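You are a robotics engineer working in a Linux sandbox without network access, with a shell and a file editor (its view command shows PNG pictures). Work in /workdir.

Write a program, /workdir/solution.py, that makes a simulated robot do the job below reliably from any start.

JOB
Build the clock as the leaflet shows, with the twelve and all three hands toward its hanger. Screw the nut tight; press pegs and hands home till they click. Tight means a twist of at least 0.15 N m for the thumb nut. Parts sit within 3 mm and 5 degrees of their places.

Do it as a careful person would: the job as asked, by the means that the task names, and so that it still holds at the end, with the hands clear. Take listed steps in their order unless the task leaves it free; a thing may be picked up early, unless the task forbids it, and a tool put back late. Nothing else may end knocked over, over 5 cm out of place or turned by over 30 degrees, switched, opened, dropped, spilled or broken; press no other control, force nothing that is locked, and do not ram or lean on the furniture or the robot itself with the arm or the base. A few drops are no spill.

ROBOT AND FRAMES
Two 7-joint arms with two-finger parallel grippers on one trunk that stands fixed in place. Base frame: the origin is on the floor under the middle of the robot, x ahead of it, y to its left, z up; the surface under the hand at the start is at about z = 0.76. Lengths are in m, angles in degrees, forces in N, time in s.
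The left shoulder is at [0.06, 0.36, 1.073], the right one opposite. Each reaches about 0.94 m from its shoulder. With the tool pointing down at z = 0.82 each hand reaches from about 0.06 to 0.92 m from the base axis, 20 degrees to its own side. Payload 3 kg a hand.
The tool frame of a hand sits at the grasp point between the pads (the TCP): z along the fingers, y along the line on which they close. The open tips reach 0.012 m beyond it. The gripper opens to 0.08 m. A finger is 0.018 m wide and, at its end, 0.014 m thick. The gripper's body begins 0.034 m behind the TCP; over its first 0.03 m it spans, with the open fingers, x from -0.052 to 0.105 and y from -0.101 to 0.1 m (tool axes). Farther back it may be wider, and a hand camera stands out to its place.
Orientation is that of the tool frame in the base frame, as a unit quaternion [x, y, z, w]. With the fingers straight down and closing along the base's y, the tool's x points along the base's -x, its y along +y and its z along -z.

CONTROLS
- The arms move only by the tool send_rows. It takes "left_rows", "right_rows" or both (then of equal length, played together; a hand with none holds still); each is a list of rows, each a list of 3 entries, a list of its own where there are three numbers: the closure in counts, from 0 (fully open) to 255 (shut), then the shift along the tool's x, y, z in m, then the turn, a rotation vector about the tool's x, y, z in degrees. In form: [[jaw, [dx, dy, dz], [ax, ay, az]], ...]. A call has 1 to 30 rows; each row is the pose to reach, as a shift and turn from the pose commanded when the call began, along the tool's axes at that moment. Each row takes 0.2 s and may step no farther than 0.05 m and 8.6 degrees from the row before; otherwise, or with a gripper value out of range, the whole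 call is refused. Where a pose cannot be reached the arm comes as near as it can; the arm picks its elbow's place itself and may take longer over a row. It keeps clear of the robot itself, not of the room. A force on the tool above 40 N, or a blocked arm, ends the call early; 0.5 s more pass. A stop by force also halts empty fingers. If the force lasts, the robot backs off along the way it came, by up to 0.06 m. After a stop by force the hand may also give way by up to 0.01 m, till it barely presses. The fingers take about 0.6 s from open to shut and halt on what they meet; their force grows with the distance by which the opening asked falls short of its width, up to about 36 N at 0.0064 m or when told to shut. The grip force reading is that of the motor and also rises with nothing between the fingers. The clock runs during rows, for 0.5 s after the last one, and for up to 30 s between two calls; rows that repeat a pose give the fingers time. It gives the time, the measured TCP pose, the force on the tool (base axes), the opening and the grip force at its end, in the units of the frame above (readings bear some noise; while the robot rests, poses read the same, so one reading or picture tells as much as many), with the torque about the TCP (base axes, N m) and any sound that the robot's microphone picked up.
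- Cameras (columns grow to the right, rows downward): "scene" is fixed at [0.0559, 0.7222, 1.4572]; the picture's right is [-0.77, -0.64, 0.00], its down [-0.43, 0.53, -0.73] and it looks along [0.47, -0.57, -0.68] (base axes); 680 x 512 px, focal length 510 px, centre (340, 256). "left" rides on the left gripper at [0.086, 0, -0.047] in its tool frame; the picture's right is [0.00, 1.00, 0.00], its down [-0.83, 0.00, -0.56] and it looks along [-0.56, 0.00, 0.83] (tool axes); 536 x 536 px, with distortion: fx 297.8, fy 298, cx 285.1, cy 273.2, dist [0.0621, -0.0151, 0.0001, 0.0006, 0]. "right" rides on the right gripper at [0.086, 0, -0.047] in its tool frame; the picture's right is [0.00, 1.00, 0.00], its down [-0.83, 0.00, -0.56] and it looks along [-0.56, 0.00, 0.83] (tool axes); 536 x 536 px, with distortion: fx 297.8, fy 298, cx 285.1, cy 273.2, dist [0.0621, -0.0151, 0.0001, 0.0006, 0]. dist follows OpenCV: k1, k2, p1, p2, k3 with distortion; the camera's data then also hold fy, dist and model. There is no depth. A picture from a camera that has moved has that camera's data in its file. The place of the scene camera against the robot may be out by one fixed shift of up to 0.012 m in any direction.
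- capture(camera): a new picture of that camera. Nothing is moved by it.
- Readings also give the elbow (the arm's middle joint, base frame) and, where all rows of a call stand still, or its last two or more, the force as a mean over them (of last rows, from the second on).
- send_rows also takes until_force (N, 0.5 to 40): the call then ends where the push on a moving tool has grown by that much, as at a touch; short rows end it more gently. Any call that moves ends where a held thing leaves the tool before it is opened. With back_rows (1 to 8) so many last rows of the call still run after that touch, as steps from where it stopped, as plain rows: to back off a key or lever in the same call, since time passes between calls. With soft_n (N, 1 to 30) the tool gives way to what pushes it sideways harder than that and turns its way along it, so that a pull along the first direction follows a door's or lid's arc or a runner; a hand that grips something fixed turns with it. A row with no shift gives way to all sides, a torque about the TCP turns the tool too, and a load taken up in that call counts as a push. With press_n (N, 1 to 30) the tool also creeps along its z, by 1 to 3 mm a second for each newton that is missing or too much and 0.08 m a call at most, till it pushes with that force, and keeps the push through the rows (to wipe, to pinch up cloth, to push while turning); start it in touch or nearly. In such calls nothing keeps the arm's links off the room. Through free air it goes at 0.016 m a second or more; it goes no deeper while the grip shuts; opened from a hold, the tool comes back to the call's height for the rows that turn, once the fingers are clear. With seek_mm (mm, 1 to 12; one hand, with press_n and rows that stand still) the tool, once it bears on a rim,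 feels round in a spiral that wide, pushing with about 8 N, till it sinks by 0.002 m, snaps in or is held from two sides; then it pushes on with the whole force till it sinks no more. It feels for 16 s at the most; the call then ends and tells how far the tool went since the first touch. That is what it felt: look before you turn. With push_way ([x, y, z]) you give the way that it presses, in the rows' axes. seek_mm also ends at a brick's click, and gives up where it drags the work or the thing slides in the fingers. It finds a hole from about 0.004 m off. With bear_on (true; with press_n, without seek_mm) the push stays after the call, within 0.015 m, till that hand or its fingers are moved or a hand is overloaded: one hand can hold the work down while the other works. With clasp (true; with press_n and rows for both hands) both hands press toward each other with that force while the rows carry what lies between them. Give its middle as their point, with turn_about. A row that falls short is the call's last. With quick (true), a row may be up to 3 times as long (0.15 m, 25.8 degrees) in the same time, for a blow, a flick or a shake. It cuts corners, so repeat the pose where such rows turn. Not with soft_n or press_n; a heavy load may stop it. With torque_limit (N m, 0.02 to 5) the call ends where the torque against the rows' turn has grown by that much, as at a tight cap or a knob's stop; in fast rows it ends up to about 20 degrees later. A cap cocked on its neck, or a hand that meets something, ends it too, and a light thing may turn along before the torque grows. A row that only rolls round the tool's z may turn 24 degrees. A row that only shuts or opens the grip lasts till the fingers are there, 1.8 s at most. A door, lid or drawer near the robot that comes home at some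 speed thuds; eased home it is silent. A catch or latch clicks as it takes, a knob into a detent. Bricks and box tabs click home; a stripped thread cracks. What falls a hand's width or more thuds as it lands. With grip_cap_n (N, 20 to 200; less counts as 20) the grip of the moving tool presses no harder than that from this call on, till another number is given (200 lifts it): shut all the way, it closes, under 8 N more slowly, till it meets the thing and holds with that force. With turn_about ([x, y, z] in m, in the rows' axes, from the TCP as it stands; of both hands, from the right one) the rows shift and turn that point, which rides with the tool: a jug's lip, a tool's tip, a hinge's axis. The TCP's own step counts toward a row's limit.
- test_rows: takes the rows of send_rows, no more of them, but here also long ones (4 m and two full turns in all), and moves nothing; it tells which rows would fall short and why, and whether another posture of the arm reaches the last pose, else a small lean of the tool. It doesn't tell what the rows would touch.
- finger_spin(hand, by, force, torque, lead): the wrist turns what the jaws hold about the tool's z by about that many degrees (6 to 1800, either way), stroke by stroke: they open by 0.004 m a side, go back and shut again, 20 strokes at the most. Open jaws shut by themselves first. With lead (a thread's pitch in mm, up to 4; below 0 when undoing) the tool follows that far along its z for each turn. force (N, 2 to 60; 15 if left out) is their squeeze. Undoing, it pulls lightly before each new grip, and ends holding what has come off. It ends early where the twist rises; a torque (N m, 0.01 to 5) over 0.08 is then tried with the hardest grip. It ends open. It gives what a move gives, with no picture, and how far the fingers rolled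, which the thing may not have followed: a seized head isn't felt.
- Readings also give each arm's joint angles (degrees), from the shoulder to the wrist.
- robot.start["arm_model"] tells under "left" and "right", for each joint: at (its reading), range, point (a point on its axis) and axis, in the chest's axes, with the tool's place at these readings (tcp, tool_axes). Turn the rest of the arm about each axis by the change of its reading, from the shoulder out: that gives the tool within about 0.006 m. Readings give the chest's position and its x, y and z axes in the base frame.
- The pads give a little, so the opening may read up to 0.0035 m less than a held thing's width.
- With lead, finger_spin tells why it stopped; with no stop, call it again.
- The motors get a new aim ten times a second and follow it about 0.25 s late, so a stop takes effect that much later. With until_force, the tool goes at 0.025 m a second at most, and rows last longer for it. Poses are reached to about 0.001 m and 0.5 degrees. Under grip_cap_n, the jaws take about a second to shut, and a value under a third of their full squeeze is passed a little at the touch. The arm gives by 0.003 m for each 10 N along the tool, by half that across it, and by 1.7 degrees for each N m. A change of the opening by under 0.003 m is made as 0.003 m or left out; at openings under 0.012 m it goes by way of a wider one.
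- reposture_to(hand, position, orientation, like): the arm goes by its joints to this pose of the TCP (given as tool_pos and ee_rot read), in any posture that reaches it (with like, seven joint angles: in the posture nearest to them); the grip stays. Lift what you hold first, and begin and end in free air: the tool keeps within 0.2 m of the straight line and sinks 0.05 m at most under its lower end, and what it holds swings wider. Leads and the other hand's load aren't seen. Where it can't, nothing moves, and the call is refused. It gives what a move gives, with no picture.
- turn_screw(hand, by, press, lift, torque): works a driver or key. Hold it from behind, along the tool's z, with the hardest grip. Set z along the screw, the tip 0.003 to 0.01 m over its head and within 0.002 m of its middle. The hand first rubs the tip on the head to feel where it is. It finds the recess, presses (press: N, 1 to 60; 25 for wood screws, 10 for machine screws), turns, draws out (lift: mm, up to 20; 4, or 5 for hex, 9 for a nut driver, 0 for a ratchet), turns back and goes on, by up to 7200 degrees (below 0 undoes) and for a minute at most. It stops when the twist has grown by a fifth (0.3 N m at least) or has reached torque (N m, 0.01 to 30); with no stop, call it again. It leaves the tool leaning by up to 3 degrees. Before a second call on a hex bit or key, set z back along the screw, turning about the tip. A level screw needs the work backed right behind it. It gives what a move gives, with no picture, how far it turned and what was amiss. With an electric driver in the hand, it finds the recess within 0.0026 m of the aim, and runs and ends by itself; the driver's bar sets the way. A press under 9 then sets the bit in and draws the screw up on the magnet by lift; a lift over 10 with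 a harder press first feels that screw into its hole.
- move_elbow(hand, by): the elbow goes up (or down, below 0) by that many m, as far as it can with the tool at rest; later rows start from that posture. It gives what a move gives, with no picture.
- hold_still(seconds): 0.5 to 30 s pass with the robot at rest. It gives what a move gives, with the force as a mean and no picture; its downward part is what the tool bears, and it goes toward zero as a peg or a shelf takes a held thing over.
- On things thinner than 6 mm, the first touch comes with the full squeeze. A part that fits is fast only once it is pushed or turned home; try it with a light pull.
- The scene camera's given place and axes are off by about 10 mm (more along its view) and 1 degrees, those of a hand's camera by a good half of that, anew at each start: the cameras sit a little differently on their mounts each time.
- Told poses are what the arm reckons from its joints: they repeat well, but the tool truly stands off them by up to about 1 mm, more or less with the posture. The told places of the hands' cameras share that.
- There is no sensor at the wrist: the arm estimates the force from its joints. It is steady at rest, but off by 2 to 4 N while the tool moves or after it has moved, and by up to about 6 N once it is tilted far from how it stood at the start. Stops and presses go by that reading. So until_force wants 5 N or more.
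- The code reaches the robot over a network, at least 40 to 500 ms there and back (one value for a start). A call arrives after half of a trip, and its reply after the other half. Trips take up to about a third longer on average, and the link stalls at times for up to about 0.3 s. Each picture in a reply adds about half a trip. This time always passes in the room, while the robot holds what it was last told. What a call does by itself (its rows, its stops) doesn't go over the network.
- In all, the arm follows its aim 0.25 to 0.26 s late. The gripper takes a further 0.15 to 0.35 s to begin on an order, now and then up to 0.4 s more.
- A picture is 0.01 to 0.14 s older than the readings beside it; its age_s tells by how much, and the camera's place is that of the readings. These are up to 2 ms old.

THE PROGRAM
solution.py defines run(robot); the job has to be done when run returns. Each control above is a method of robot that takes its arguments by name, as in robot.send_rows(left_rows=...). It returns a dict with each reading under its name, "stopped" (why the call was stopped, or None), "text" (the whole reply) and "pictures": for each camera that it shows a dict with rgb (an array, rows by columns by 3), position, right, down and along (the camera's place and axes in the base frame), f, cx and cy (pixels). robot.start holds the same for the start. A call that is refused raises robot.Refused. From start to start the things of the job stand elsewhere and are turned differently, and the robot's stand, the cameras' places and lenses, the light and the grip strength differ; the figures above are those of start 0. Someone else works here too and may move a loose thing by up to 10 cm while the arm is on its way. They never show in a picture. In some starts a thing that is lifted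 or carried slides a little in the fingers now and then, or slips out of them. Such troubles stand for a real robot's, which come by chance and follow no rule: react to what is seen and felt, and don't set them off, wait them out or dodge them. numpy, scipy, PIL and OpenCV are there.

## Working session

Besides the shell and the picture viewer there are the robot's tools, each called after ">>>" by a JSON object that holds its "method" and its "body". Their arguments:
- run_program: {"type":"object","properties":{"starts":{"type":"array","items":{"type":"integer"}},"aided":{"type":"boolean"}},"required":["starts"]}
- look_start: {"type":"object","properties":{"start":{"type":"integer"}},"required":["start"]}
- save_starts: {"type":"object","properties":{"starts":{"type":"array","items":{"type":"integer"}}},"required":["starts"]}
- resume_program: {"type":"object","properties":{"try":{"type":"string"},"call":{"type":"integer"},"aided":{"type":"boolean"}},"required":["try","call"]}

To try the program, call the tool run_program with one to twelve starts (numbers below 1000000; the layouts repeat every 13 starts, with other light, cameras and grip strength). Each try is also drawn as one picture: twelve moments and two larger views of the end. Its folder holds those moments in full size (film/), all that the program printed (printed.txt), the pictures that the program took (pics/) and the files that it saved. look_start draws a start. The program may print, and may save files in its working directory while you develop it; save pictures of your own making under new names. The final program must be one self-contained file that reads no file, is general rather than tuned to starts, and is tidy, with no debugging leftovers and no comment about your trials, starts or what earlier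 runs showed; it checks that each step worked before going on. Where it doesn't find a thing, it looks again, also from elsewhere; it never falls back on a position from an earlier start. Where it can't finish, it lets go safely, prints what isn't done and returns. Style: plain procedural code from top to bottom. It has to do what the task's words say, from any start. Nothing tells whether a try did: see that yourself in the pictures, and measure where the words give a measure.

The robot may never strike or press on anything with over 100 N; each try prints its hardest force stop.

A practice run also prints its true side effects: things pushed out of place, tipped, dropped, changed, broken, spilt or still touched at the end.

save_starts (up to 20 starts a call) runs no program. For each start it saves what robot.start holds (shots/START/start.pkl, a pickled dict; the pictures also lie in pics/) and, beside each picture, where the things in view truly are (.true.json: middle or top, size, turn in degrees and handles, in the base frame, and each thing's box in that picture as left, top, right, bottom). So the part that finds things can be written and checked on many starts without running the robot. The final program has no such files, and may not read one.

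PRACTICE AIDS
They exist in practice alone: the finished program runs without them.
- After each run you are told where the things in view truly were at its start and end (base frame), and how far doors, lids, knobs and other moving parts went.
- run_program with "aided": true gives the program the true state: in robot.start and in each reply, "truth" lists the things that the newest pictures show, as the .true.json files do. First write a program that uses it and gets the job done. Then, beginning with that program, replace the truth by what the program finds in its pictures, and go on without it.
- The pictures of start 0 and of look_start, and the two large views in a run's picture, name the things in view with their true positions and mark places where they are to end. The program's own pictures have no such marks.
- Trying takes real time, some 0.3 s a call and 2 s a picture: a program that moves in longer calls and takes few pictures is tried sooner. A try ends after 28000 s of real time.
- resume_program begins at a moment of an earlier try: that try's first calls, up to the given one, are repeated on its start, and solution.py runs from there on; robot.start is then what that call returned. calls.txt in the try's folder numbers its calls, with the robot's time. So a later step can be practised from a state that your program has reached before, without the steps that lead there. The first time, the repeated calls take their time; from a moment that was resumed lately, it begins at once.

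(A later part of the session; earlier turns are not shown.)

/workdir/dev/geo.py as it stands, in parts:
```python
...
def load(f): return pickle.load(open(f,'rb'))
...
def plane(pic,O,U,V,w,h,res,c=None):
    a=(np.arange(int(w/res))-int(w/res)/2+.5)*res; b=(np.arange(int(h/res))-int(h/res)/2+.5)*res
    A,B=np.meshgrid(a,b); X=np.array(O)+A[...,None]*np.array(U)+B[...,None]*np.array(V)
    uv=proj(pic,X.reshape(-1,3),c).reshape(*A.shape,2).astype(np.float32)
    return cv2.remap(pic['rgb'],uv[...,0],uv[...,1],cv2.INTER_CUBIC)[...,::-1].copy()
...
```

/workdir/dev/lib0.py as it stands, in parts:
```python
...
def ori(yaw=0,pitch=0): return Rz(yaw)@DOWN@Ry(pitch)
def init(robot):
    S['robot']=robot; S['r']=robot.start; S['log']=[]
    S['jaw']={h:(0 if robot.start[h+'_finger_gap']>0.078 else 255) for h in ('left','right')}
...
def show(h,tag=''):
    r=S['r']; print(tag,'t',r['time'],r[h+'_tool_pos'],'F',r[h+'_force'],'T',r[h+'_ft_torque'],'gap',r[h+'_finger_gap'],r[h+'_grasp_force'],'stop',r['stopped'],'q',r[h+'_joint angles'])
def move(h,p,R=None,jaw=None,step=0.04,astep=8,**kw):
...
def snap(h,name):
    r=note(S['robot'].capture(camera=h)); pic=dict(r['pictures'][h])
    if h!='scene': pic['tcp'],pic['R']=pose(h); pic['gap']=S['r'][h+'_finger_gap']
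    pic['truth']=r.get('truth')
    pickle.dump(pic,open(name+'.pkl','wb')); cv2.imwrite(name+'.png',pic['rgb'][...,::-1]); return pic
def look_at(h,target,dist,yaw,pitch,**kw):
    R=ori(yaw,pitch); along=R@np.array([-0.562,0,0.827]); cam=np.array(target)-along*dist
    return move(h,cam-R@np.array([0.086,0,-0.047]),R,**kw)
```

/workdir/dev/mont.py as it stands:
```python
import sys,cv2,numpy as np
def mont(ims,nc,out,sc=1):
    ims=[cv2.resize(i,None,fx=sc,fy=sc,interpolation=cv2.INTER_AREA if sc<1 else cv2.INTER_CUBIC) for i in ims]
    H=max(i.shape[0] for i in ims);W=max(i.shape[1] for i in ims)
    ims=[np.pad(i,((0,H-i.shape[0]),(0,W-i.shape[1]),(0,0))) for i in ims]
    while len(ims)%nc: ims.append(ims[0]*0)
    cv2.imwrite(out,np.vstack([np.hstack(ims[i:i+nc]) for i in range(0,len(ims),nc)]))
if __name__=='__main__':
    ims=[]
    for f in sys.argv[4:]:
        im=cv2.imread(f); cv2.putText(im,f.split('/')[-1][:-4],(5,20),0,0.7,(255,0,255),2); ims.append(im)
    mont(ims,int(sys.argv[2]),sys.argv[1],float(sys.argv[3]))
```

View /tmp/a.png

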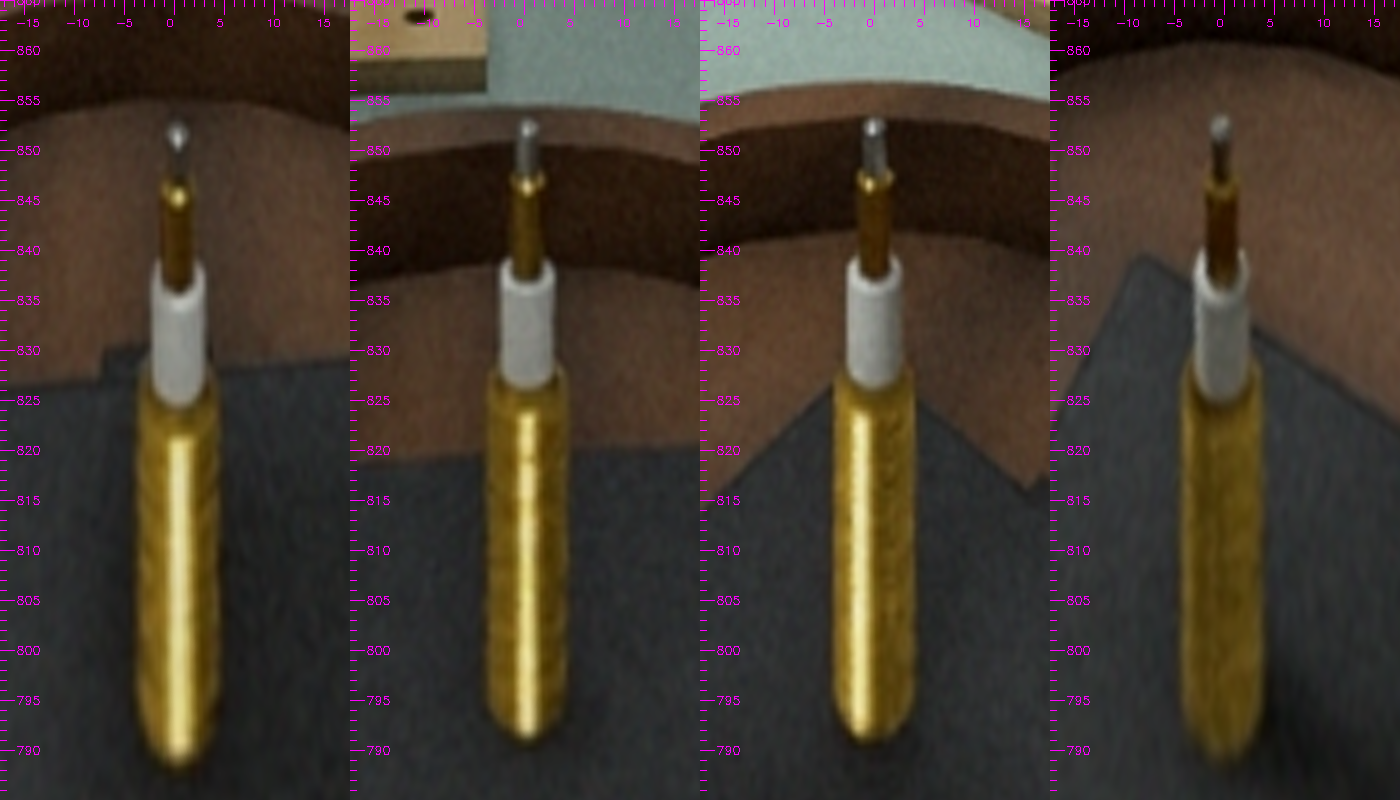

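View /tmp/b.png

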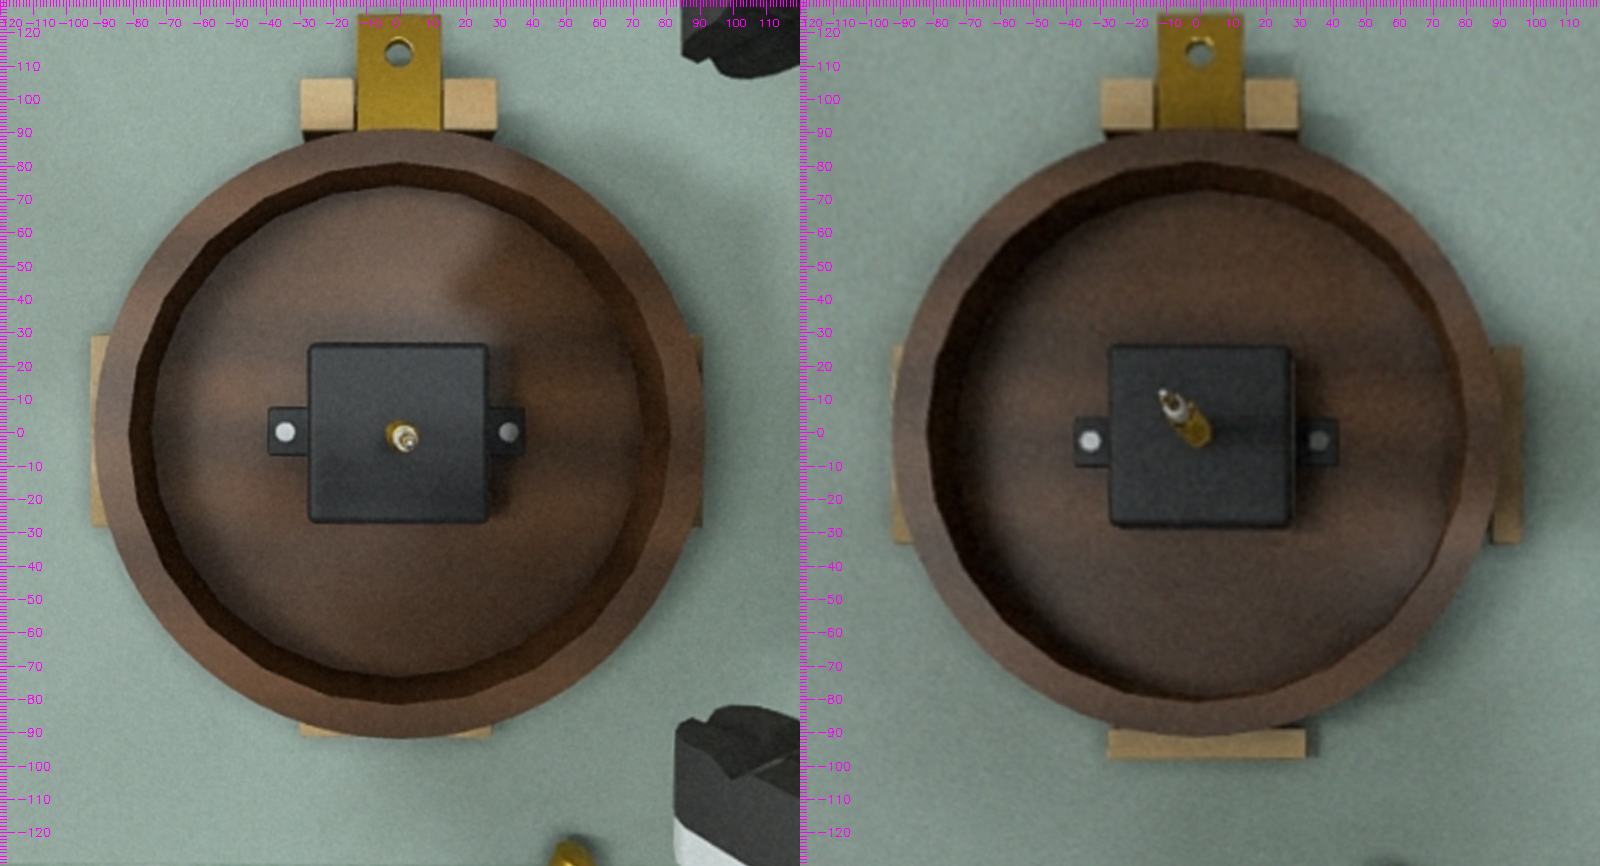

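```bash
cd /workdir/dev && cat > e3.py <<'E'
def run(robot):
    init(robot)
    move('right',[0.5,-0.36,1.1],ori(0,0))
    move('left',[0.5,0.33,1.1],ori(0,0))
    look_at('left',[0.5,0.3,0.77],0.42,0,30); show('left'); snap('left','L')
    look_at('right',[0.5,-0.17,0.77],0.42,0,30); show('right'); snap('right','R')
    move('left',[0.5,0.4,1.1],ori(0,0))
    look_at('right',[0.46,-0.05,0.77],0.24,0,20); show('right'); snap('right','R2')
E
cat lib0.py e3.py > ../solution.py
```

```text
(no output)
```

>>> {"method": "run_program", "body": {"starts": [1,2,3,4,5,6,7,8,9,10,11,12], "aided": true}}

```text
start 1: the program ran to its end; ended at 11 s after 9 calls; force stops 0; side effects: none; picture: runs/004_start1/film.png
truly, at the start (base frame, m): rubber washer middle [0.645, -0.27, 0.779], turned -90.0 degrees; clock dial middle [0.59, 0.488, 0.778], turned -120.0 degrees; brass washer middle [0.585, -0.27, 0.779], turned -90.0 degrees; thumb nut middle [0.551, -0.198, 0.773], turned 178.0 degrees; gold hour peg middle [0.406, 0.155, 0.767], turned 138.0 degrees; gold hour peg middle [0.746, 0.073, 0.776], turned 64.0 degrees; red hour peg middle [0.658, -0.025, 0.776], turned 118.0 degrees; gold hour peg middle [0.423, -0.057, 0.776], turned -115.0 degrees; gold hour peg middle [0.716, -0.25, 0.776], turned 128.0 degrees; red hour peg middle [0.724, -0.205, 0.776], turned 179.0 degrees; gold hour peg middle [0.558, -0.127, 0.776], turned 151.0 degrees; gold hour peg middle [0.427, 0.087, 0.776], turned 70.0 degrees; red hour peg middle [0.779, -0.101, 0.767], turned -39.0 degrees; gold hour peg middle [0.582, -0.341, 0.767], turned 20.0 degrees; gold hour peg middle [0.63, -0.059, 0.781], turned -90.0 degrees; red hour peg middle [0.764, -0.323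, 0.767], turned -14.0 degrees
truly, at the end (base frame, m): rubber washer middle [0.645, -0.27, 0.779], turned -90.0 degrees; clock dial middle [0.59, 0.488, 0.778], turned -120.0 degrees; brass washer middle [0.585, -0.27, 0.779], turned -90.0 degrees; thumb nut middle [0.551, -0.198, 0.773], turned 178.0 degrees; gold hour peg middle [0.406, 0.155, 0.767], turned 138.0 degrees; gold hour peg middle [0.746, 0.073, 0.776], turned 64.0 degrees; red hour peg middle [0.658, -0.025, 0.776], turned 118.0 degrees; gold hour peg middle [0.423, -0.057, 0.776], turned -115.0 degrees; gold hour peg middle [0.716, -0.25, 0.776], turned 128.0 degrees; red hour peg middle [0.724, -0.205, 0.776], turned 179.0 degrees; gold hour peg middle [0.558, -0.127, 0.776], turned 151.0 degrees; gold hour peg middle [0.427, 0.087, 0.776], turned 70.0 degrees; red hour peg middle [0.779, -0.101, 0.767], turned -39.0 degrees; gold hour peg middle [0.582, -0.341, 0.767], turned 20.0 degrees; gold hour peg middle [0.63, -0.059, 0.781], turned -90.0 degrees; hour hand middle [0.505, -0.061, 0.773], turned -180.0 degrees
 t 4.3 [0.5198, 0.2993, 1.105] F [0.6, 1.7, 2.5] T [-0.25, -0.13, 0.2] gap 0.0801 0.1 stop None q [10.1, 3.3, -4.0, 106.9, 2.9, 99.4, 5.8]
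 t 6.5 [0.5203, -0.1698, 1.1046] F [0.6, -0.6, -1.4] T [-0.02, -0.01, -0.17] gap 0.0801 0.1 stop None q [10.1, 8.4, 8.9, 100.8, 8.2, 99.3, 18.4]
 t 10.3 [0.466, -0.05, 0.9296] F [-0.1, -0.3, 0.4] T [0.23, -0.1, 0.0] gap 0.0801 0.1 stop None q [19.3, 14.0, 15.1, 121.0, 8.5, 62.7, 29.4]

start 2: the program ran to its end; ended at 11 s after 9 calls; force stops 0; side effects: none; picture: runs/004_start2/film.png
truly, at the start (base frame, m): rubber washer middle [0.645, -0.32, 0.779], turned -90.0 degrees; clock dial middle [0.621, 0.331, 0.778], turned -178.0 degrees; brass washer middle [0.585, -0.32, 0.779], turned -90.0 degrees; thumb nut middle [0.535, -0.277, 0.773], turned 80.0 degrees; gold hour peg middle [0.53, -0.201, 0.776], turned 52.0 degrees; gold hour peg middle [0.775, -0.329, 0.767], turned 66.0 degrees; red hour peg middle [0.63, -0.153, 0.781], turned -90.0 degrees; gold hour peg middle [0.586, -0.197, 0.781], turned -90.0 degrees; gold hour peg middle [0.696, -0.264, 0.776], turned -69.0 degrees; red hour peg middle [0.524, -0.321, 0.776], turned 127.0 degrees; gold hour peg middle [0.63, -0.197, 0.781], turned -90.0 degrees; gold hour peg middle [0.424, -0.002, 0.776], turned 144.0 degrees; red hour peg middle [0.773, -0.244, 0.767], turned 35.0 degrees; gold hour peg middle [0.675, -0.37, 0.776], turned 154.0 degrees; gold hour peg middle [0.609, 0.166, 0.776], turned 12.0 degrees; red hour peg middle [0.788, -0.137, 0.767], turned -8.0 degrees
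truly, at the end (base frame, m): rubber washer middle [0.645, -0.32, 0.779], turned -90.0 degrees; clock dial middle [0.621, 0.331, 0.778], turned -178.0 degrees; brass washer middle [0.585, -0.32, 0.779], turned -90.0 degrees; thumb nut middle [0.535, -0.277, 0.773], turned 80.0 degrees; gold hour peg middle [0.53, -0.201, 0.776], turned 52.0 degrees; gold hour peg middle [0.775, -0.329, 0.767], turned 66.0 degrees; red hour peg middle [0.63, -0.153, 0.781], turned -90.0 degrees; gold hour peg middle [0.586, -0.197, 0.781], turned -90.0 degrees; gold hour peg middle [0.696, -0.264, 0.776], turned -69.0 degrees; red hour peg middle [0.524, -0.321, 0.776], turned 127.0 degrees; gold hour peg middle [0.63, -0.197, 0.781], turned -90.0 degrees; gold hour peg middle [0.424, -0.002, 0.776], turned 144.0 degrees; red hour peg middle [0.773, -0.244, 0.767], turned 35.0 degrees; gold hour peg middle [0.675, -0.37, 0.776], turned 154.0 degrees; gold hour peg middle [0.609, 0.166, 0.776], turned 12.0 degrees; red hour peg middle [0.788, -0.137, 0.767], turned -8.0 degrees
 t 5.3 [0.5212, 0.3011, 1.1046] F [1.5, 1.6, -1.5] T [-0.05, 0.16, 0.1] gap 0.08 0.0 stop None q [11.4, 3.7, -5.6, 106.5, 3.0, 99.7, 5.4]
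 t 7.3 [0.5205, -0.1701, 1.1052] F [0.0, -0.4, -1.5] T [0.19, 0.13, -0.11] gap 0.08 0.1 stop None q [7.1, 8.4, 12.2, 100.9, 7.7, 99.1, 18.9]
 t 10.9 [0.4648, -0.0498, 0.9295] F [0.1, 1.6, -0.2] T [0.02, 0.06, 0.07] gap 0.08 0.0 stop None q [16.4, 14.1, 18.2, 121.1, 8.0, 62.6, 30.1]

start 3: the program ran to its end; ended at 14 s after 9 calls; force stops 0; side effects: none; picture: runs/004_start3/film.png
truly, at the start (base frame, m): rubber washer middle [0.645, -0.27, 0.779], turned -90.0 degrees; clock dial middle [0.639, 0.42, 0.778], turned -19.0 degrees; brass washer middle [0.585, -0.27, 0.779], turned -90.0 degrees; thumb nut middle [0.738, -0.249, 0.773], turned -29.0 degrees; gold hour peg middle [0.422, 0.019, 0.776], turned 92.0 degrees; gold hour peg middle [0.741, 0.112, 0.776], turned -58.0 degrees; red hour peg middle [0.46, -0.144, 0.776], turned 141.0 degrees; gold hour peg middle [0.548, -0.141, 0.776], turned -28.0 degrees; gold hour peg middle [0.537, -0.316, 0.776], turned 116.0 degrees; red hour peg middle [0.623, -0.226, 0.776], turned 158.0 degrees; gold hour peg middle [0.63, -0.147, 0.781], turned -90.0 degrees; gold hour peg middle [0.586, -0.103, 0.781], turned -90.0 degrees; red hour peg middle [0.713, -0.02, 0.776], turned -69.0 degrees; gold hour peg middle [0.484, -0.277, 0.776], turned 95.0 degrees; gold hour peg middle [0.427, -0.174, 0.776], turned -105.0 degrees; red hour peg middle [0.716, -0.155, 0.776], turned -3.0 degrees
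truly, at the end (base frame, m): rubber washer middle [0.645, -0.27, 0.779], turned -90.0 degrees; clock dial middle [0.639, 0.42, 0.778], turned -19.0 degrees; brass washer middle [0.585, -0.27, 0.779], turned -90.0 degrees; thumb nut middle [0.738, -0.249, 0.773], turned -29.0 degrees; gold hour peg middle [0.422, 0.019, 0.776], turned 92.0 degrees; gold hour peg middle [0.741, 0.112, 0.776], turned -58.0 degrees; red hour peg middle [0.46, -0.144, 0.776], turned 141.0 degrees; gold hour peg middle [0.548, -0.141, 0.776], turned -28.0 degrees; gold hour peg middle [0.537, -0.316, 0.776], turned 116.0 degrees; red hour peg middle [0.623, -0.226, 0.776], turned 158.0 degrees; gold hour peg middle [0.63, -0.147, 0.781], turned -90.0 degrees; gold hour peg middle [0.586, -0.103, 0.781], turned -90.0 degrees; red hour peg middle [0.713, -0.02, 0.776], turned -69.0 degrees; gold hour peg middle [0.484, -0.277, 0.776], turned 95.0 degrees; gold hour peg middle [0.427, -0.174, 0.776], turned -105.0 degrees; red hour peg middle [0.716, -0.155, 0.776], turned -3.0 degrees
 t 5.8 [0.5208, 0.2995, 1.1054] F [1.2, -0.8, 1.3] T [0.04, 0.38, 0.07] gap 0.08 0.0 stop None q [8.5, 3.5, -2.6, 106.7, 3.2, 99.6, 5.7]
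 t 8.4 [0.5195, -0.1697, 1.1054] F [-0.4, -2.3, -0.7] T [0.27, -0.2, -0.21] gap 0.08 0.0 stop None q [10.2, 8.4, 9.0, 100.7, 7.9, 99.4, 18.8]
 t 12.9 [0.4663, -0.0502, 0.9291] F [-1.2, -2.5, 0.7] T [0.24, -0.31, -0.15] gap 0.08 0.0 stop None q [19.3, 14.0, 15.2, 121.0, 8.2, 62.5, 29.6]

start 4: the program ran to its end; ended at 14 s after 9 calls; force stops 0; side effects: none; picture: runs/004_start4/film.png
truly, at the start (base frame, m): rubber washer middle [0.495, -0.37, 0.779], turned -90.0 degrees; clock dial middle [0.497, 0.313, 0.778], turned 174.0 degrees; brass washer middle [0.435, -0.37, 0.779], turned -90.0 degrees; thumb nut middle [0.305, -0.304, 0.773], turned 158.0 degrees; gold hour peg middle [0.406, -0.218, 0.776], turned -141.0 degrees; gold hour peg middle [0.636, -0.128, 0.767], turned 177.0 degrees; red hour peg middle [0.48, -0.203, 0.781], turned -90.0 degrees; gold hour peg middle [0.321, -0.258, 0.776], turned 148.0 degrees; gold hour peg middle [0.48, -0.428, 0.767], turned -18.0 degrees; red hour peg middle [0.417, -0.435, 0.767], turned -111.0 degrees; gold hour peg middle [0.26, -0.13, 0.767], turned 154.0 degrees; gold hour peg middle [0.292, 0.045, 0.776], turned 148.0 degrees; red hour peg middle [0.579, -0.173, 0.776], turned 149.0 degrees; gold hour peg middle [0.531, -0.455, 0.767], turned 93.0 degrees; gold hour peg middle [0.48, -0.159, 0.781], turned -90.0 degrees; red hour peg middle [0.633, -0.162, 0.767], turned -125.0 degrees
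truly, at the end (base frame, m): rubber washer middle [0.495, -0.37, 0.779], turned -90.0 degrees; clock dial middle [0.497, 0.313, 0.778], turned 174.0 degrees; thumb nut middle [0.305, -0.304, 0.773], turned 158.0 degrees; gold hour peg middle [0.406, -0.218, 0.776], turned -141.0 degrees; gold hour peg middle [0.636, -0.128, 0.767], turned 177.0 degrees; red hour peg middle [0.48, -0.203, 0.781], turned -90.0 degrees; gold hour peg middle [0.321, -0.258, 0.776], turned 148.0 degrees; gold hour peg middle [0.26, -0.13, 0.767], turned 154.0 degrees; gold hour peg middle [0.292, 0.045, 0.776], turned 148.0 degrees; red hour peg middle [0.579, -0.173, 0.776], turned 149.0 degrees; gold hour peg middle [0.531, -0.455, 0.767], turned 93.0 degrees; gold hour peg middle [0.48, -0.159, 0.781], turned -90.0 degrees; red hour peg middle [0.633, -0.162, 0.767], turned -125.0 degrees; hour hand middle [0.355, -0.161, 0.773], turned -180.0 degrees; minute hand middle [0.355, -0.281, 0.773], turned -180.0 degrees; second hand middle [0.529, 0.15, 0.774], turned -70.0 degrees
 t 5.9 [0.5203, 0.2999, 1.1052] F [0.1, 0.2, 0.2] T [0.07, 0.01, 0.06] gap 0.0801 0.2 stop None q [23.5, 3.8, -17.9, 106.5, 3.6, 99.9, 5.0]
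 t 8.8 [0.5203, -0.1707, 1.1059] F [-1.1, 0.5, -2.7] T [-0.02, 0.16, 0.19] gap 0.0801 0.0 stop None q [-1.2, 8.8, 20.9, 100.7, 7.1, 99.2, 19.7]
 t 13.3 [0.4665, -0.05, 0.9298] F [-0.6, 0.5, -2.7] T [-0.17, 0.13, 0.13] gap 0.0801 0.1 stop None q [8.9, 14.8, 25.9, 121.2, 5.4, 62.0, 32.0]

start 5: the program ran to its end; ended at 11 s after 9 calls; force stops 0; side effects: none; picture: runs/004_start5/film.png
truly, at the start (base frame, m): rubber washer middle [0.645, -0.27, 0.779], turned -90.0 degrees; clock dial middle [0.625, 0.335, 0.778], turned 50.0 degrees; brass washer middle [0.585, -0.27, 0.779], turned -90.0 degrees; thumb nut middle [0.588, -0.415, 0.764], turned -21.0 degrees; gold hour peg middle [0.411, 0.114, 0.767], turned 128.0 degrees; gold hour peg middle [0.759, -0.171, 0.767], turned -8.0 degrees; red hour peg middle [0.534, -0.158, 0.776], turned -2.0 degrees; gold hour peg middle [0.431, -0.19, 0.776], turned 14.0 degrees; gold hour peg middle [0.537, -0.267, 0.776], turned -110.0 degrees; red hour peg middle [0.722, -0.269, 0.776], turned 7.0 degrees; gold hour peg middle [0.538, -0.129, 0.776], turned 58.0 degrees; gold hour peg middle [0.586, -0.103, 0.781], turned -90.0 degrees; red hour peg middle [0.728, 0.062, 0.776], turned 55.0 degrees; gold hour peg middle [0.61, -0.229, 0.776], turned 17.0 degrees; gold hour peg middle [0.425, -0.075, 0.776], turned -42.0 degrees; red hour peg middle [0.795, -0.303, 0.767], turned -58.0 degrees
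truly, at the end (base frame, m): rubber washer middle [0.645, -0.27, 0.779], turned -90.0 degrees; clock dial middle [0.625, 0.335, 0.778], turned 50.0 degrees; brass washer middle [0.585, -0.27, 0.779], turned -90.0 degrees; thumb nut middle [0.588, -0.415, 0.764], turned -21.0 degrees; gold hour peg middle [0.411, 0.114, 0.767], turned 128.0 degrees; gold hour peg middle [0.759, -0.171, 0.767], turned -8.0 degrees; red hour peg middle [0.534, -0.158, 0.776], turned -2.0 degrees; gold hour peg middle [0.431, -0.19, 0.776], turned 14.0 degrees; gold hour peg middle [0.537, -0.267, 0.776], turned -110.0 degrees; red hour peg middle [0.722, -0.269, 0.776], turned 7.0 degrees; gold hour peg middle [0.538, -0.129, 0.776], turned 58.0 degrees; gold hour peg middle [0.586, -0.103, 0.781], turned -90.0 degrees; red hour peg middle [0.728, 0.062, 0.776], turned 55.0 degrees; gold hour peg middle [0.61, -0.229, 0.776], turned 17.0 degrees; gold hour peg middle [0.425, -0.075, 0.776], turned -42.0 degrees; red hour peg middle [0.795, -0.303, 0.767], turned -58.0 degrees
 t 5.0 [0.521, 0.3, 1.1055] F [-0.7, 0.8, 0.1] T [-0.12, -0.11, 0.08] gap 0.0801 0.2 stop None q [4.5, 3.6, 1.6, 106.5, 2.9, 99.8, 5.8]
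 t 7.1 [0.5198, -0.1705, 1.106] F [-0.5, 0.5, -0.5] T [0.02, -0.38, 0.11] gap 0.0801 0.1 stop None q [9.9, 8.4, 9.2, 100.7, 8.1, 99.4, 18.4]
 t 11.0 [0.466, -0.0495, 0.9296] F [0.2, 0.1, -2.4] T [0.04, -0.28, 0.11] gap 0.0801 0.1 stop None q [19.0, 14.0, 15.4, 121.1, 8.4, 62.4, 29.7]

start 6: the program ran to its end; ended at 11 s after 9 calls; force stops 0; side effects: none; picture: runs/004_start6/film.png
truly, at the start (base frame, m): rubber washer middle [0.645, -0.27, 0.779], turned -90.0 degrees; clock dial middle [0.638, 0.389, 0.778], turned -101.0 degrees; brass washer middle [0.585, -0.27, 0.779], turned -90.0 degrees; thumb nut middle [0.674, -0.36, 0.764], turned 114.0 degrees; gold hour peg middle [0.542, -0.139, 0.776], turned 168.0 degrees; gold hour peg middle [0.78, -0.216, 0.767], turned -3.0 degrees; red hour peg middle [0.63, -0.103, 0.781], turned -90.0 degrees; gold hour peg middle [0.586, -0.147, 0.781], turned -90.0 degrees; gold hour peg middle [0.536, -0.215, 0.776], turned -175.0 degrees; red hour peg middle [0.488, -0.276, 0.776], turned 180.0 degrees; gold hour peg middle [0.63, -0.147, 0.781], turned -90.0 degrees; gold hour peg middle [0.467, -0.136, 0.776], turned -164.0 degrees; red hour peg middle [0.729, 0.124, 0.776], turned 167.0 degrees; gold hour peg middle [0.568, -0.37, 0.767], turned 20.0 degrees; gold hour peg middle [0.63, -0.059, 0.781], turned -90.0 degrees; red hour peg middle [0.771, -0.079, 0.767], turned 145.0 degrees
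truly, at the end (base frame, m): clock dial middle [0.638, 0.389, 0.778], turned -101.0 degrees; brass washer middle [0.585, -0.27, 0.779], turned -90.0 degrees; gold hour peg middle [0.542, -0.139, 0.776], turned 168.0 degrees; red hour peg middle [0.63, -0.103, 0.781], turned -90.0 degrees; gold hour peg middle [0.586, -0.147, 0.781], turned -90.0 degrees; gold hour peg middle [0.536, -0.215, 0.776], turned -175.0 degrees; red hour peg middle [0.488, -0.276, 0.776], turned 180.0 degrees; gold hour peg middle [0.63, -0.147, 0.781], turned -90.0 degrees; gold hour peg middle [0.467, -0.136, 0.776], turned -164.0 degrees; red hour peg middle [0.729, 0.124, 0.776], turned 167.0 degrees; gold hour peg middle [0.63, -0.059, 0.781], turned -90.0 degrees; red hour peg middle [0.771, -0.079, 0.767], turned 145.0 degrees; hour hand middle [0.505, -0.061, 0.773], turned 180.0 degrees; minute hand middle [0.505, -0.181, 0.773], turned 180.0 degrees; second hand middle [0.495, 0.446, 0.774], turned 180.0 degrees; clock case middle [0.589, 0.1, 0.81], turned -90.0 degrees
 t 4.5 [0.5205, 0.3004, 1.1056] F [-0.9, 1.6, 0.0] T [0.09, 0.06, -0.07] gap 0.0801 0.2 stop None q [10.9, 3.4, -5.0, 106.8, 3.1, 99.5, 5.6]
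 t 7.0 [0.5203, -0.1709, 1.1052] F [1.3, 0.9, 0.2] T [-0.05, 0.06, 0.07] gap 0.0801 0.0 stop None q [9.5, 8.4, 9.4, 100.8, 8.2, 99.3, 18.5]
 t 11.1 [0.4652, -0.0491, 0.9292] F [-0.2, 0.1, 0.8] T [0.08, -0.21, 0.04] gap 0.0801 0.0 stop None q [18.8, 13.9, 15.8, 121.3, 8.6, 62.2, 29.3]

start 7: the program ran to its end; ended at 10 s after 9 calls; force stops 0; side effects: none; picture: runs/004_start7/film.png
truly, at the start (base frame, m): rubber washer middle [0.645, -0.27, 0.779], turned -90.0 degrees; clock dial middle [0.591, 0.441, 0.778], turned -7.0 degrees; brass washer middle [0.585, -0.27, 0.779], turned -90.0 degrees; thumb nut middle [0.506, -0.327, 0.77], turned 106.0 degrees; gold hour peg middle [0.428, -0.177, 0.776], turned 151.0 degrees; gold hour peg middle [0.722, -0.075, 0.776], turned 39.0 degrees; red hour peg middle [0.553, -0.126, 0.776], turned 104.0 degrees; gold hour peg middle [0.477, -0.145, 0.776], turned 177.0 degrees; gold hour peg middle [0.658, -0.335, 0.769], turned -77.0 degrees; red hour peg middle [0.734, -0.317, 0.776], turned 68.0 degrees; gold hour peg middle [0.63, -0.147, 0.781], turned -90.0 degrees; gold hour peg middle [0.586, -0.103, 0.781], turned -90.0 degrees; red hour peg middle [0.769, 0.119, 0.767], turned 47.0 degrees; gold hour peg middle [0.566, -0.36, 0.767], turned 142.0 degrees; gold hour peg middle [0.437, -0.235, 0.776], turned 95.0 degrees; red hour peg middle [0.783, -0.132, 0.767], turned 172.0 degrees
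truly, at the end (base frame, m): rubber washer middle [0.645, -0.27, 0.779], turned -90.0 degrees; clock dial middle [0.591, 0.441, 0.778], turned -7.0 degrees; brass washer middle [0.585, -0.27, 0.779], turned -90.0 degrees; thumb nut middle [0.506, -0.327, 0.77], turned 106.0 degrees; gold hour peg middle [0.428, -0.177, 0.776], turned 151.0 degrees; gold hour peg middle [0.722, -0.075, 0.776], turned 39.0 degrees; red hour peg middle [0.553, -0.126, 0.776], turned 104.0 degrees; gold hour peg middle [0.477, -0.145, 0.776], turned 177.0 degrees; red hour peg middle [0.734, -0.317, 0.776], turned 68.0 degrees; gold hour peg middle [0.63, -0.147, 0.781], turned -90.0 degrees; gold hour peg middle [0.586, -0.103, 0.781], turned -90.0 degrees; red hour peg middle [0.769, 0.119, 0.767], turned 47.0 degrees; gold hour peg middle [0.566, -0.36, 0.767], turned 142.0 degrees; gold hour peg middle [0.437, -0.235, 0.776], turned 95.0 degrees; red hour peg middle [0.783, -0.132, 0.767], turned 172.0 degrees; hour hand middle [0.505, -0.061, 0.773], turned 180.0 degrees
 t 4.4 [0.52, 0.3, 1.1054] F [0.1, -1.2, -1.9] T [0.05, 0.19, -0.02] gap 0.08 0.2 stop None q [12.3, 3.5, -6.4, 106.7, 3.1, 99.6, 5.6]
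 t 6.2 [0.5202, -0.1693, 1.1053] F [-1.0, -2.2, -4.2] T [0.19, -0.01, -0.02] gap 0.08 0.1 stop None q [8.3, 8.7, 10.9, 100.4, 8.1, 99.6, 18.7]
 t 9.6 [0.4652, -0.051, 0.9289] F [0.3, -1.5, -2.3] T [-0.04, 0.05, -0.02] gap 0.08 0.0 stop None q [17.6, 14.0, 16.9, 121.3, 7.9, 62.4, 29.8]

start 8: the program ran to its end; ended at 12 s after 9 calls; force stops 0; side effects: none; picture: runs/004_start8/film.png
truly, at the start (base frame, m): rubber washer middle [0.645, -0.27, 0.779], turned -90.0 degrees; clock dial middle [0.625, 0.335, 0.778], turned 50.0 degrees; brass washer middle [0.585, -0.27, 0.779], turned -90.0 degrees; thumb nut middle [0.524, -0.305, 0.773], turned 90.0 degrees; gold hour peg middle [0.586, -0.059, 0.781], turned -90.0 degrees; gold hour peg middle [0.784, -0.115, 0.767], turned -178.0 degrees; red hour peg middle [0.432, -0.203, 0.776], turned 99.0 degrees; gold hour peg middle [0.424, -0.152, 0.776], turned 37.0 degrees; gold hour peg middle [0.725, -0.206, 0.776], turned 108.0 degrees; red hour peg middle [0.559, -0.357, 0.767], turned 100.0 degrees; gold hour peg middle [0.63, -0.147, 0.781], turned -90.0 degrees; gold hour peg middle [0.472, -0.16, 0.776], turned 132.0 degrees; red hour peg middle [0.684, -0.023, 0.776], turned -179.0 degrees; gold hour peg middle [0.599, -0.366, 0.767], turned -126.0 degrees; gold hour peg middle [0.402, -0.066, 0.767], turned -176.0 degrees; red hour peg middle [0.764, -0.062, 0.767], turned 21.0 degrees
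truly, at the end (base frame, m): rubber washer middle [0.645, -0.27, 0.779], turned -90.0 degrees; clock dial middle [0.625, 0.335, 0.778], turned 50.0 degrees; brass washer middle [0.585, -0.27, 0.779], turned -90.0 degrees; thumb nut middle [0.524, -0.305, 0.773], turned 90.0 degrees; gold hour peg middle [0.586, -0.059, 0.781], turned -90.0 degrees; gold hour peg middle [0.784, -0.115, 0.767], turned -178.0 degrees; red hour peg middle [0.432, -0.203, 0.776], turned 99.0 degrees; gold hour peg middle [0.424, -0.152, 0.776], turned 37.0 degrees; gold hour peg middle [0.725, -0.206, 0.776], turned 108.0 degrees; red hour peg middle [0.559, -0.357, 0.767], turned 100.0 degrees; gold hour peg middle [0.63, -0.147, 0.781], turned -90.0 degrees; gold hour peg middle [0.472, -0.16, 0.776], turned 132.0 degrees; red hour peg middle [0.684, -0.023, 0.776], turned -179.0 degrees; gold hour peg middle [0.599, -0.366, 0.767], turned -126.0 degrees; gold hour peg middle [0.402, -0.066, 0.767], turned -176.0 degrees; red hour peg middle [0.764, -0.062, 0.767], turned 21.0 degrees
 t 4.5 [0.5202, 0.2997, 1.1058] F [-0.5, -0.3, -0.5] T [0.18, 0.01, -0.09] gap 0.0799 0.0 stop None q [4.9, 3.4, 1.3, 106.7, 2.9, 99.7, 6.1]
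 t 7.1 [0.52, -0.17, 1.1051] F [-1.2, 0.1, -0.6] T [0.12, -0.08, -0.07] gap 0.0799 0.0 stop None q [8.4, 8.5, 10.7, 100.8, 8.0, 99.4, 18.6]
 t 11.0 [0.4657, -0.0502, 0.9297] F [-1.3, -0.3, 0.7] T [0.32, -0.21, -0.1] gap 0.0799 0.1 stop None q [17.7, 14.1, 16.8, 121.1, 7.9, 62.5, 29.8]

start 9: the program ran to its end; ended at 11 s after 9 calls; force stops 0; side effects: none; picture: runs/004_start9/film.png
truly, at the start (base frame, m): rubber washer middle [0.645, -0.27, 0.779], turned -90.0 degrees; clock dial middle [0.625, 0.335, 0.778], turned 50.0 degrees; brass washer middle [0.585, -0.27, 0.779], turned -90.0 degrees; thumb nut middle [0.488, -0.294, 0.773], turned 88.0 degrees; gold hour peg middle [0.434, 0.151, 0.776], turned 90.0 degrees; gold hour peg middle [0.736, 0.105, 0.776], turned -67.0 degrees; red hour peg middle [0.548, -0.151, 0.776], turned -130.0 degrees; gold hour peg middle [0.586, -0.147, 0.781], turned -90.0 degrees; gold hour peg middle [0.714, -0.193, 0.776], turned -85.0 degrees; red hour peg middle [0.705, -0.281, 0.776], turned 18.0 degrees; gold hour peg middle [0.47, -0.15, 0.776], turned 168.0 degrees; gold hour peg middle [0.406, 0.078, 0.767], turned 75.0 degrees; red hour peg middle [0.769, -0.13, 0.767], turned -126.0 degrees; gold hour peg middle [0.569, -0.233, 0.776], turned -178.0 degrees; gold hour peg middle [0.657, -0.029, 0.776], turned -91.0 degrees; red hour peg middle [0.785, -0.063, 0.767], turned 105.0 degrees
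truly, at the end (base frame, m): rubber washer middle [0.645, -0.27, 0.779], turned -90.0 degrees; clock dial middle [0.625, 0.335, 0.778], turned 50.0 degrees; brass washer middle [0.585, -0.27, 0.779], turned -90.0 degrees; thumb nut middle [0.488, -0.294, 0.773], turned 88.0 degrees; gold hour peg middle [0.434, 0.151, 0.776], turned 90.0 degrees; gold hour peg middle [0.736, 0.105, 0.776], turned -67.0 degrees; red hour peg middle [0.548, -0.151, 0.776], turned -130.0 degrees; gold hour peg middle [0.586, -0.147, 0.781], turned -90.0 degrees; gold hour peg middle [0.714, -0.193, 0.776], turned -85.0 degrees; red hour peg middle [0.705, -0.281, 0.776], turned 18.0 degrees; gold hour peg middle [0.47, -0.15, 0.776], turned 168.0 degrees; gold hour peg middle [0.406, 0.078, 0.767], turned 75.0 degrees; red hour peg middle [0.769, -0.13, 0.767], turned -126.0 degrees; gold hour peg middle [0.569, -0.233, 0.776], turned -178.0 degrees; gold hour peg middle [0.657, -0.029, 0.776], turned -91.0 degrees; red hour peg middle [0.785, -0.063, 0.767], turned 105.0 degrees
 t 4.6 [0.5197, 0.2992, 1.1041] F [-0.8, 0.3, 1.2] T [0.01, -0.03, -0.14] gap 0.0799 0.1 stop None q [10.1, 3.4, -4.0, 107.0, 3.0, 99.5, 5.9]
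 t 7.1 [0.5203, -0.1708, 1.1051] F [1.6, 0.4, 0.6] T [-0.03, 0.15, -0.19] gap 0.0799 0.0 stop None q [10.0, 8.3, 8.8, 100.9, 8.3, 99.2, 18.3]
 t 10.4 [0.4661, -0.0499, 0.9291] F [0.1, -0.4, 2.1] T [0.03, -0.09, 0.02] gap 0.0799 0.1 stop None q [19.4, 14.0, 15.1, 121.0, 8.2, 62.6, 29.7]

start 10: the program ran to its end; ended at 10 s after 9 calls; force stops 0; side effects: none; picture: runs/004_start10/film.png
truly, at the start (base frame, m): rubber washer middle [0.595, -0.32, 0.779], turned -90.0 degrees; clock dial middle [0.575, 0.285, 0.778], turned 50.0 degrees; brass washer middle [0.535, -0.32, 0.779], turned -90.0 degrees; thumb nut middle [0.48, -0.28, 0.773], turned -75.0 degrees; gold hour peg middle [0.536, -0.109, 0.781], turned -90.0 degrees; gold hour peg middle [0.715, -0.202, 0.767], turned 22.0 degrees; red hour peg middle [0.58, -0.153, 0.781], turned -90.0 degrees; gold hour peg middle [0.383, -0.279, 0.776], turned -29.0 degrees; gold hour peg middle [0.534, -0.28, 0.776], turned 87.0 degrees; red hour peg middle [0.664, -0.239, 0.776], turned 21.0 degrees; gold hour peg middle [0.58, -0.197, 0.781], turned -90.0 degrees; gold hour peg middle [0.359, -0.064, 0.767], turned -114.0 degrees; red hour peg middle [0.674, 0.024, 0.776], turned 134.0 degrees; gold hour peg middle [0.581, -0.39, 0.769], turned -93.0 degrees; gold hour peg middle [0.58, -0.109, 0.781], turned -90.0 degrees; red hour peg middle [0.739, -0.252, 0.767], turned 86.0 degrees
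truly, at the end (base frame, m): clock dial middle [0.575, 0.285, 0.778], turned 50.0 degrees; thumb nut middle [0.48, -0.28, 0.773], turned -75.0 degrees; gold hour peg middle [0.536, -0.109, 0.781], turned -90.0 degrees; gold hour peg middle [0.715, -0.202, 0.767], turned 22.0 degrees; red hour peg middle [0.58, -0.153, 0.781], turned -90.0 degrees; gold hour peg middle [0.534, -0.28, 0.776], turned 87.0 degrees; gold hour peg middle [0.359, -0.064, 0.767], turned -114.0 degrees; red hour peg middle [0.674, 0.024, 0.776], turned 134.0 degrees; gold hour peg middle [0.58, -0.109, 0.781], turned -90.0 degrees; red hour peg middle [0.739, -0.252, 0.767], turned 86.0 degrees; hour hand middle [0.455, -0.111, 0.773], turned 180.0 degrees; minute hand middle [0.45, -0.219, 0.773], turned -115.0 degrees; second hand middle [0.403, 0.378, 0.774], turned 153.0 degrees; clock case middle [0.539, 0.05, 0.81], turned -90.0 degrees; clock work board middle [0.535, 0.05, 0.777], turned -90.0 degrees; clock leaflet middle [0.871, 0.137, 0.893], turned -104.0 degrees
 t 4.8 [0.5203, 0.2991, 1.1047] F [1.6, 1.8, -0.3] T [-0.24, 0.27, 0.02] gap 0.0802 0.0 stop None q [6.2, 3.5, 0.0, 106.8, 2.8, 99.6, 5.9]
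 t 6.5 [0.5197, -0.1702, 1.1052] F [0.0, -0.9, 0.7] T [0.37, -0.1, -0.18] gap 0.0802 0.1 stop None q [8.1, 8.4, 11.1, 100.9, 7.9, 99.2, 18.8]
 t 10.0 [0.4655, -0.05, 0.9296] F [1.7, -1.1, 0.4] T [0.4, 0.16, -0.16] gap 0.0802 0.1 stop None q [17.3, 14.1, 17.2, 121.1, 8.1, 62.5, 29.7]

start 11: the program ran to its end; ended at 11 s after 9 calls; force stops 0; side effects: none; picture: runs/004_start11/film.png
truly, at the start (base frame, m): rubber washer middle [0.645, -0.27, 0.779], turned -90.0 degrees; clock dial middle [0.597, 0.353, 0.778], turned 98.0 degrees; brass washer middle [0.585, -0.27, 0.779], turned -90.0 degrees; thumb nut middle [0.646, -0.316, 0.773], turned -69.0 degrees; gold hour peg middle [0.405, 0.154, 0.767], turned 178.0 degrees; gold hour peg middle [0.794, -0.035, 0.767], turned -95.0 degrees; red hour peg middle [0.521, 0.216, 0.776], turned 49.0 degrees; gold hour peg middle [0.487, -0.145, 0.776], turned 45.0 degrees; gold hour peg middle [0.452, -0.255, 0.776], turned 101.0 degrees; red hour peg middle [0.731, -0.361, 0.767], turned -36.0 degrees; gold hour peg middle [0.546, -0.131, 0.776], turned 114.0 degrees; gold hour peg middle [0.586, -0.103, 0.781], turned -90.0 degrees; red hour peg middle [0.718, -0.078, 0.776], turned 85.0 degrees; gold hour peg middle [0.594, -0.318, 0.776], turned 113.0 degrees; gold hour peg middle [0.63, -0.059, 0.781], turned -90.0 degrees; red hour peg middle [0.736, -0.125, 0.776], turned 91.0 degrees
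truly, at the end (base frame, m): clock dial middle [0.597, 0.353, 0.778], turned 98.0 degrees; brass washer middle [0.585, -0.27, 0.779], turned -90.0 degrees; gold hour peg middle [0.405, 0.154, 0.767], turned 178.0 degrees; gold hour peg middle [0.794, -0.035, 0.767], turned -95.0 degrees; red hour peg middle [0.521, 0.216, 0.776], turned 49.0 degrees; gold hour peg middle [0.487, -0.145, 0.776], turned 45.0 degrees; gold hour peg middle [0.452, -0.255, 0.776], turned 101.0 degrees; red hour peg middle [0.731, -0.361, 0.767], turned -36.0 degrees; gold hour peg middle [0.546, -0.131, 0.776], turned 114.0 degrees; gold hour peg middle [0.586, -0.103, 0.781], turned -90.0 degrees; red hour peg middle [0.718, -0.078, 0.776], turned 85.0 degrees; gold hour peg middle [0.63, -0.059, 0.781], turned -90.0 degrees; red hour peg middle [0.736, -0.125, 0.776], turned 91.0 degrees; hour hand middle [0.505, -0.061, 0.773], turned -180.0 degrees; minute hand middle [0.407, -0.098, 0.766], turned 94.0 degrees; second hand middle [0.443, 0.338, 0.774], turned -8.0 degrees
 t 4.6 [0.5206, 0.2998, 1.1056] F [-0.7, -1.1, 0.3] T [0.03, 0.09, 0.0] gap 0.0799 0.0 stop None q [11.6, 3.7, -5.7, 106.4, 3.2, 100.0, 5.4]
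 t 6.7 [0.5207, -0.1695, 1.1049] F [-0.8, 0.2, 2.6] T [0.12, -0.12, 0.02] gap 0.0799 0.1 stop None q [10.7, 8.3, 8.3, 100.8, 8.4, 99.1, 18.5]
 t 10.4 [0.465, -0.051, 0.9293] F [-0.1, 0.0, 1.6] T [0.09, -0.04, -0.13] gap 0.0799 0.0 stop None q [19.7, 13.8, 14.6, 121.2, 8.9, 62.7, 29.1]

start 12: the program ran to its end; ended at 10 s after 9 calls; force stops 0; side effects: none; picture: runs/004_start12/film.png
truly, at the start (base frame, m): rubber washer middle [0.545, -0.37, 0.779], turned -90.0 degrees; clock dial middle [0.552, 0.344, 0.778], turned -79.0 degrees; brass washer middle [0.485, -0.37, 0.779], turned -90.0 degrees; thumb nut middle [0.594, -0.343, 0.773], turned 160.0 degrees; gold hour peg middle [0.486, -0.159, 0.781], turned -90.0 degrees; gold hour peg middle [0.606, -0.191, 0.776], turned -8.0 degrees; red hour peg middle [0.346, 0.032, 0.776], turned 125.0 degrees; gold hour peg middle [0.486, -0.247, 0.781], turned -90.0 degrees; gold hour peg middle [0.514, -0.463, 0.767], turned -178.0 degrees; red hour peg middle [0.379, -0.36, 0.776], turned 111.0 degrees; gold hour peg middle [0.328, -0.283, 0.776], turned 93.0 degrees; gold hour peg middle [0.486, -0.203, 0.781], turned -90.0 degrees; red hour peg middle [0.703, -0.193, 0.767], turned 112.0 degrees; gold hour peg middle [0.622, -0.413, 0.776], turned 80.0 degrees; gold hour peg middle [0.53, -0.159, 0.781], turned -90.0 degrees; red hour peg middle [0.635, -0.105, 0.776], turned 12.0 degrees
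truly, at the end (base frame, m): rubber washer middle [0.545, -0.37, 0.779], turned -90.0 degrees; clock dial middle [0.552, 0.344, 0.778], turned -79.0 degrees; brass washer middle [0.485, -0.37, 0.779], turned -90.0 degrees; thumb nut middle [0.594, -0.343, 0.773], turned 160.0 degrees; gold hour peg middle [0.486, -0.159, 0.781], turned -90.0 degrees; gold hour peg middle [0.606, -0.191, 0.776], turned -8.0 degrees; red hour peg middle [0.346, 0.032, 0.776], turned 125.0 degrees; gold hour peg middle [0.486, -0.247, 0.781], turned -90.0 degrees; gold hour peg middle [0.514, -0.463, 0.767], turned -178.0 degrees; red hour peg middle [0.379, -0.36, 0.776], turned 111.0 degrees; gold hour peg middle [0.328, -0.283, 0.776], turned 93.0 degrees; gold hour peg middle [0.486, -0.203, 0.781], turned -90.0 degrees; red hour peg middle [0.703, -0.193, 0.767], turned 112.0 degrees; gold hour peg middle [0.622, -0.413, 0.776], turned 80.0 degrees; gold hour peg middle [0.53, -0.159, 0.781], turned -90.0 degrees; red hour peg middle [0.635, -0.105, 0.776], turned 12.0 degrees
 t 5.0 [0.5206, 0.2992, 1.1055] F [-0.5, -0.8, 1.1] T [-0.13, 0.1, 0.37] gap 0.08 0.0 stop None q [14.1, 3.4, -8.1, 106.7, 3.3, 99.6, 5.6]
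 t 6.6 [0.5186, -0.1698, 1.1055] F [-1.4, -1.1, -0.4] T [0.18, -0.11, -0.17] gap 0.08 0.2 stop None q [2.2, 8.3, 17.5, 101.2, 7.3, 98.9, 19.4]
 t 10.1 [0.4671, -0.0499, 0.9293] F [0.8, -0.6, -0.3] T [0.06, -0.01, -0.15] gap 0.08 0.1 stop None q [11.8, 14.6, 22.8, 121.2, 6.5, 62.0, 31.0]
```

```bash
cd /workdir/runs; python - <<'E'
import sys; sys.path.insert(0,'/workdir/dev')
from geo import *
from mont import mont
ims=[]
for i in range(1,13):
    L=load(f'004_start{i}/L.pkl');R=load(f'004_start{i}/R.pkl')
    x0=[t for t in R['truth'] if t['name']=='rubber washer'][0]['centre']
    cx=x0[0]-0.05; cy=x0[1]+0.37
    a=plane(L,[cx,cy+0.27,.769],[0,-1,0],[-1,0,0],0.5,0.5,0.00125)
    b=plane(R,[cx,cy-0.27,.769],[0,-1,0],[-1,0,0],0.58,0.5,0.00125)
    im=np.hstack([a,b]); cv2.putText(im,str(i),(5,25),0,1,(255,0,255),2); ims.append(im)
mont(ims[:6],2,'/tmp/a.png');mont(ims[6:],2,'/tmp/b.png')
E
```

```text
(no output)
```

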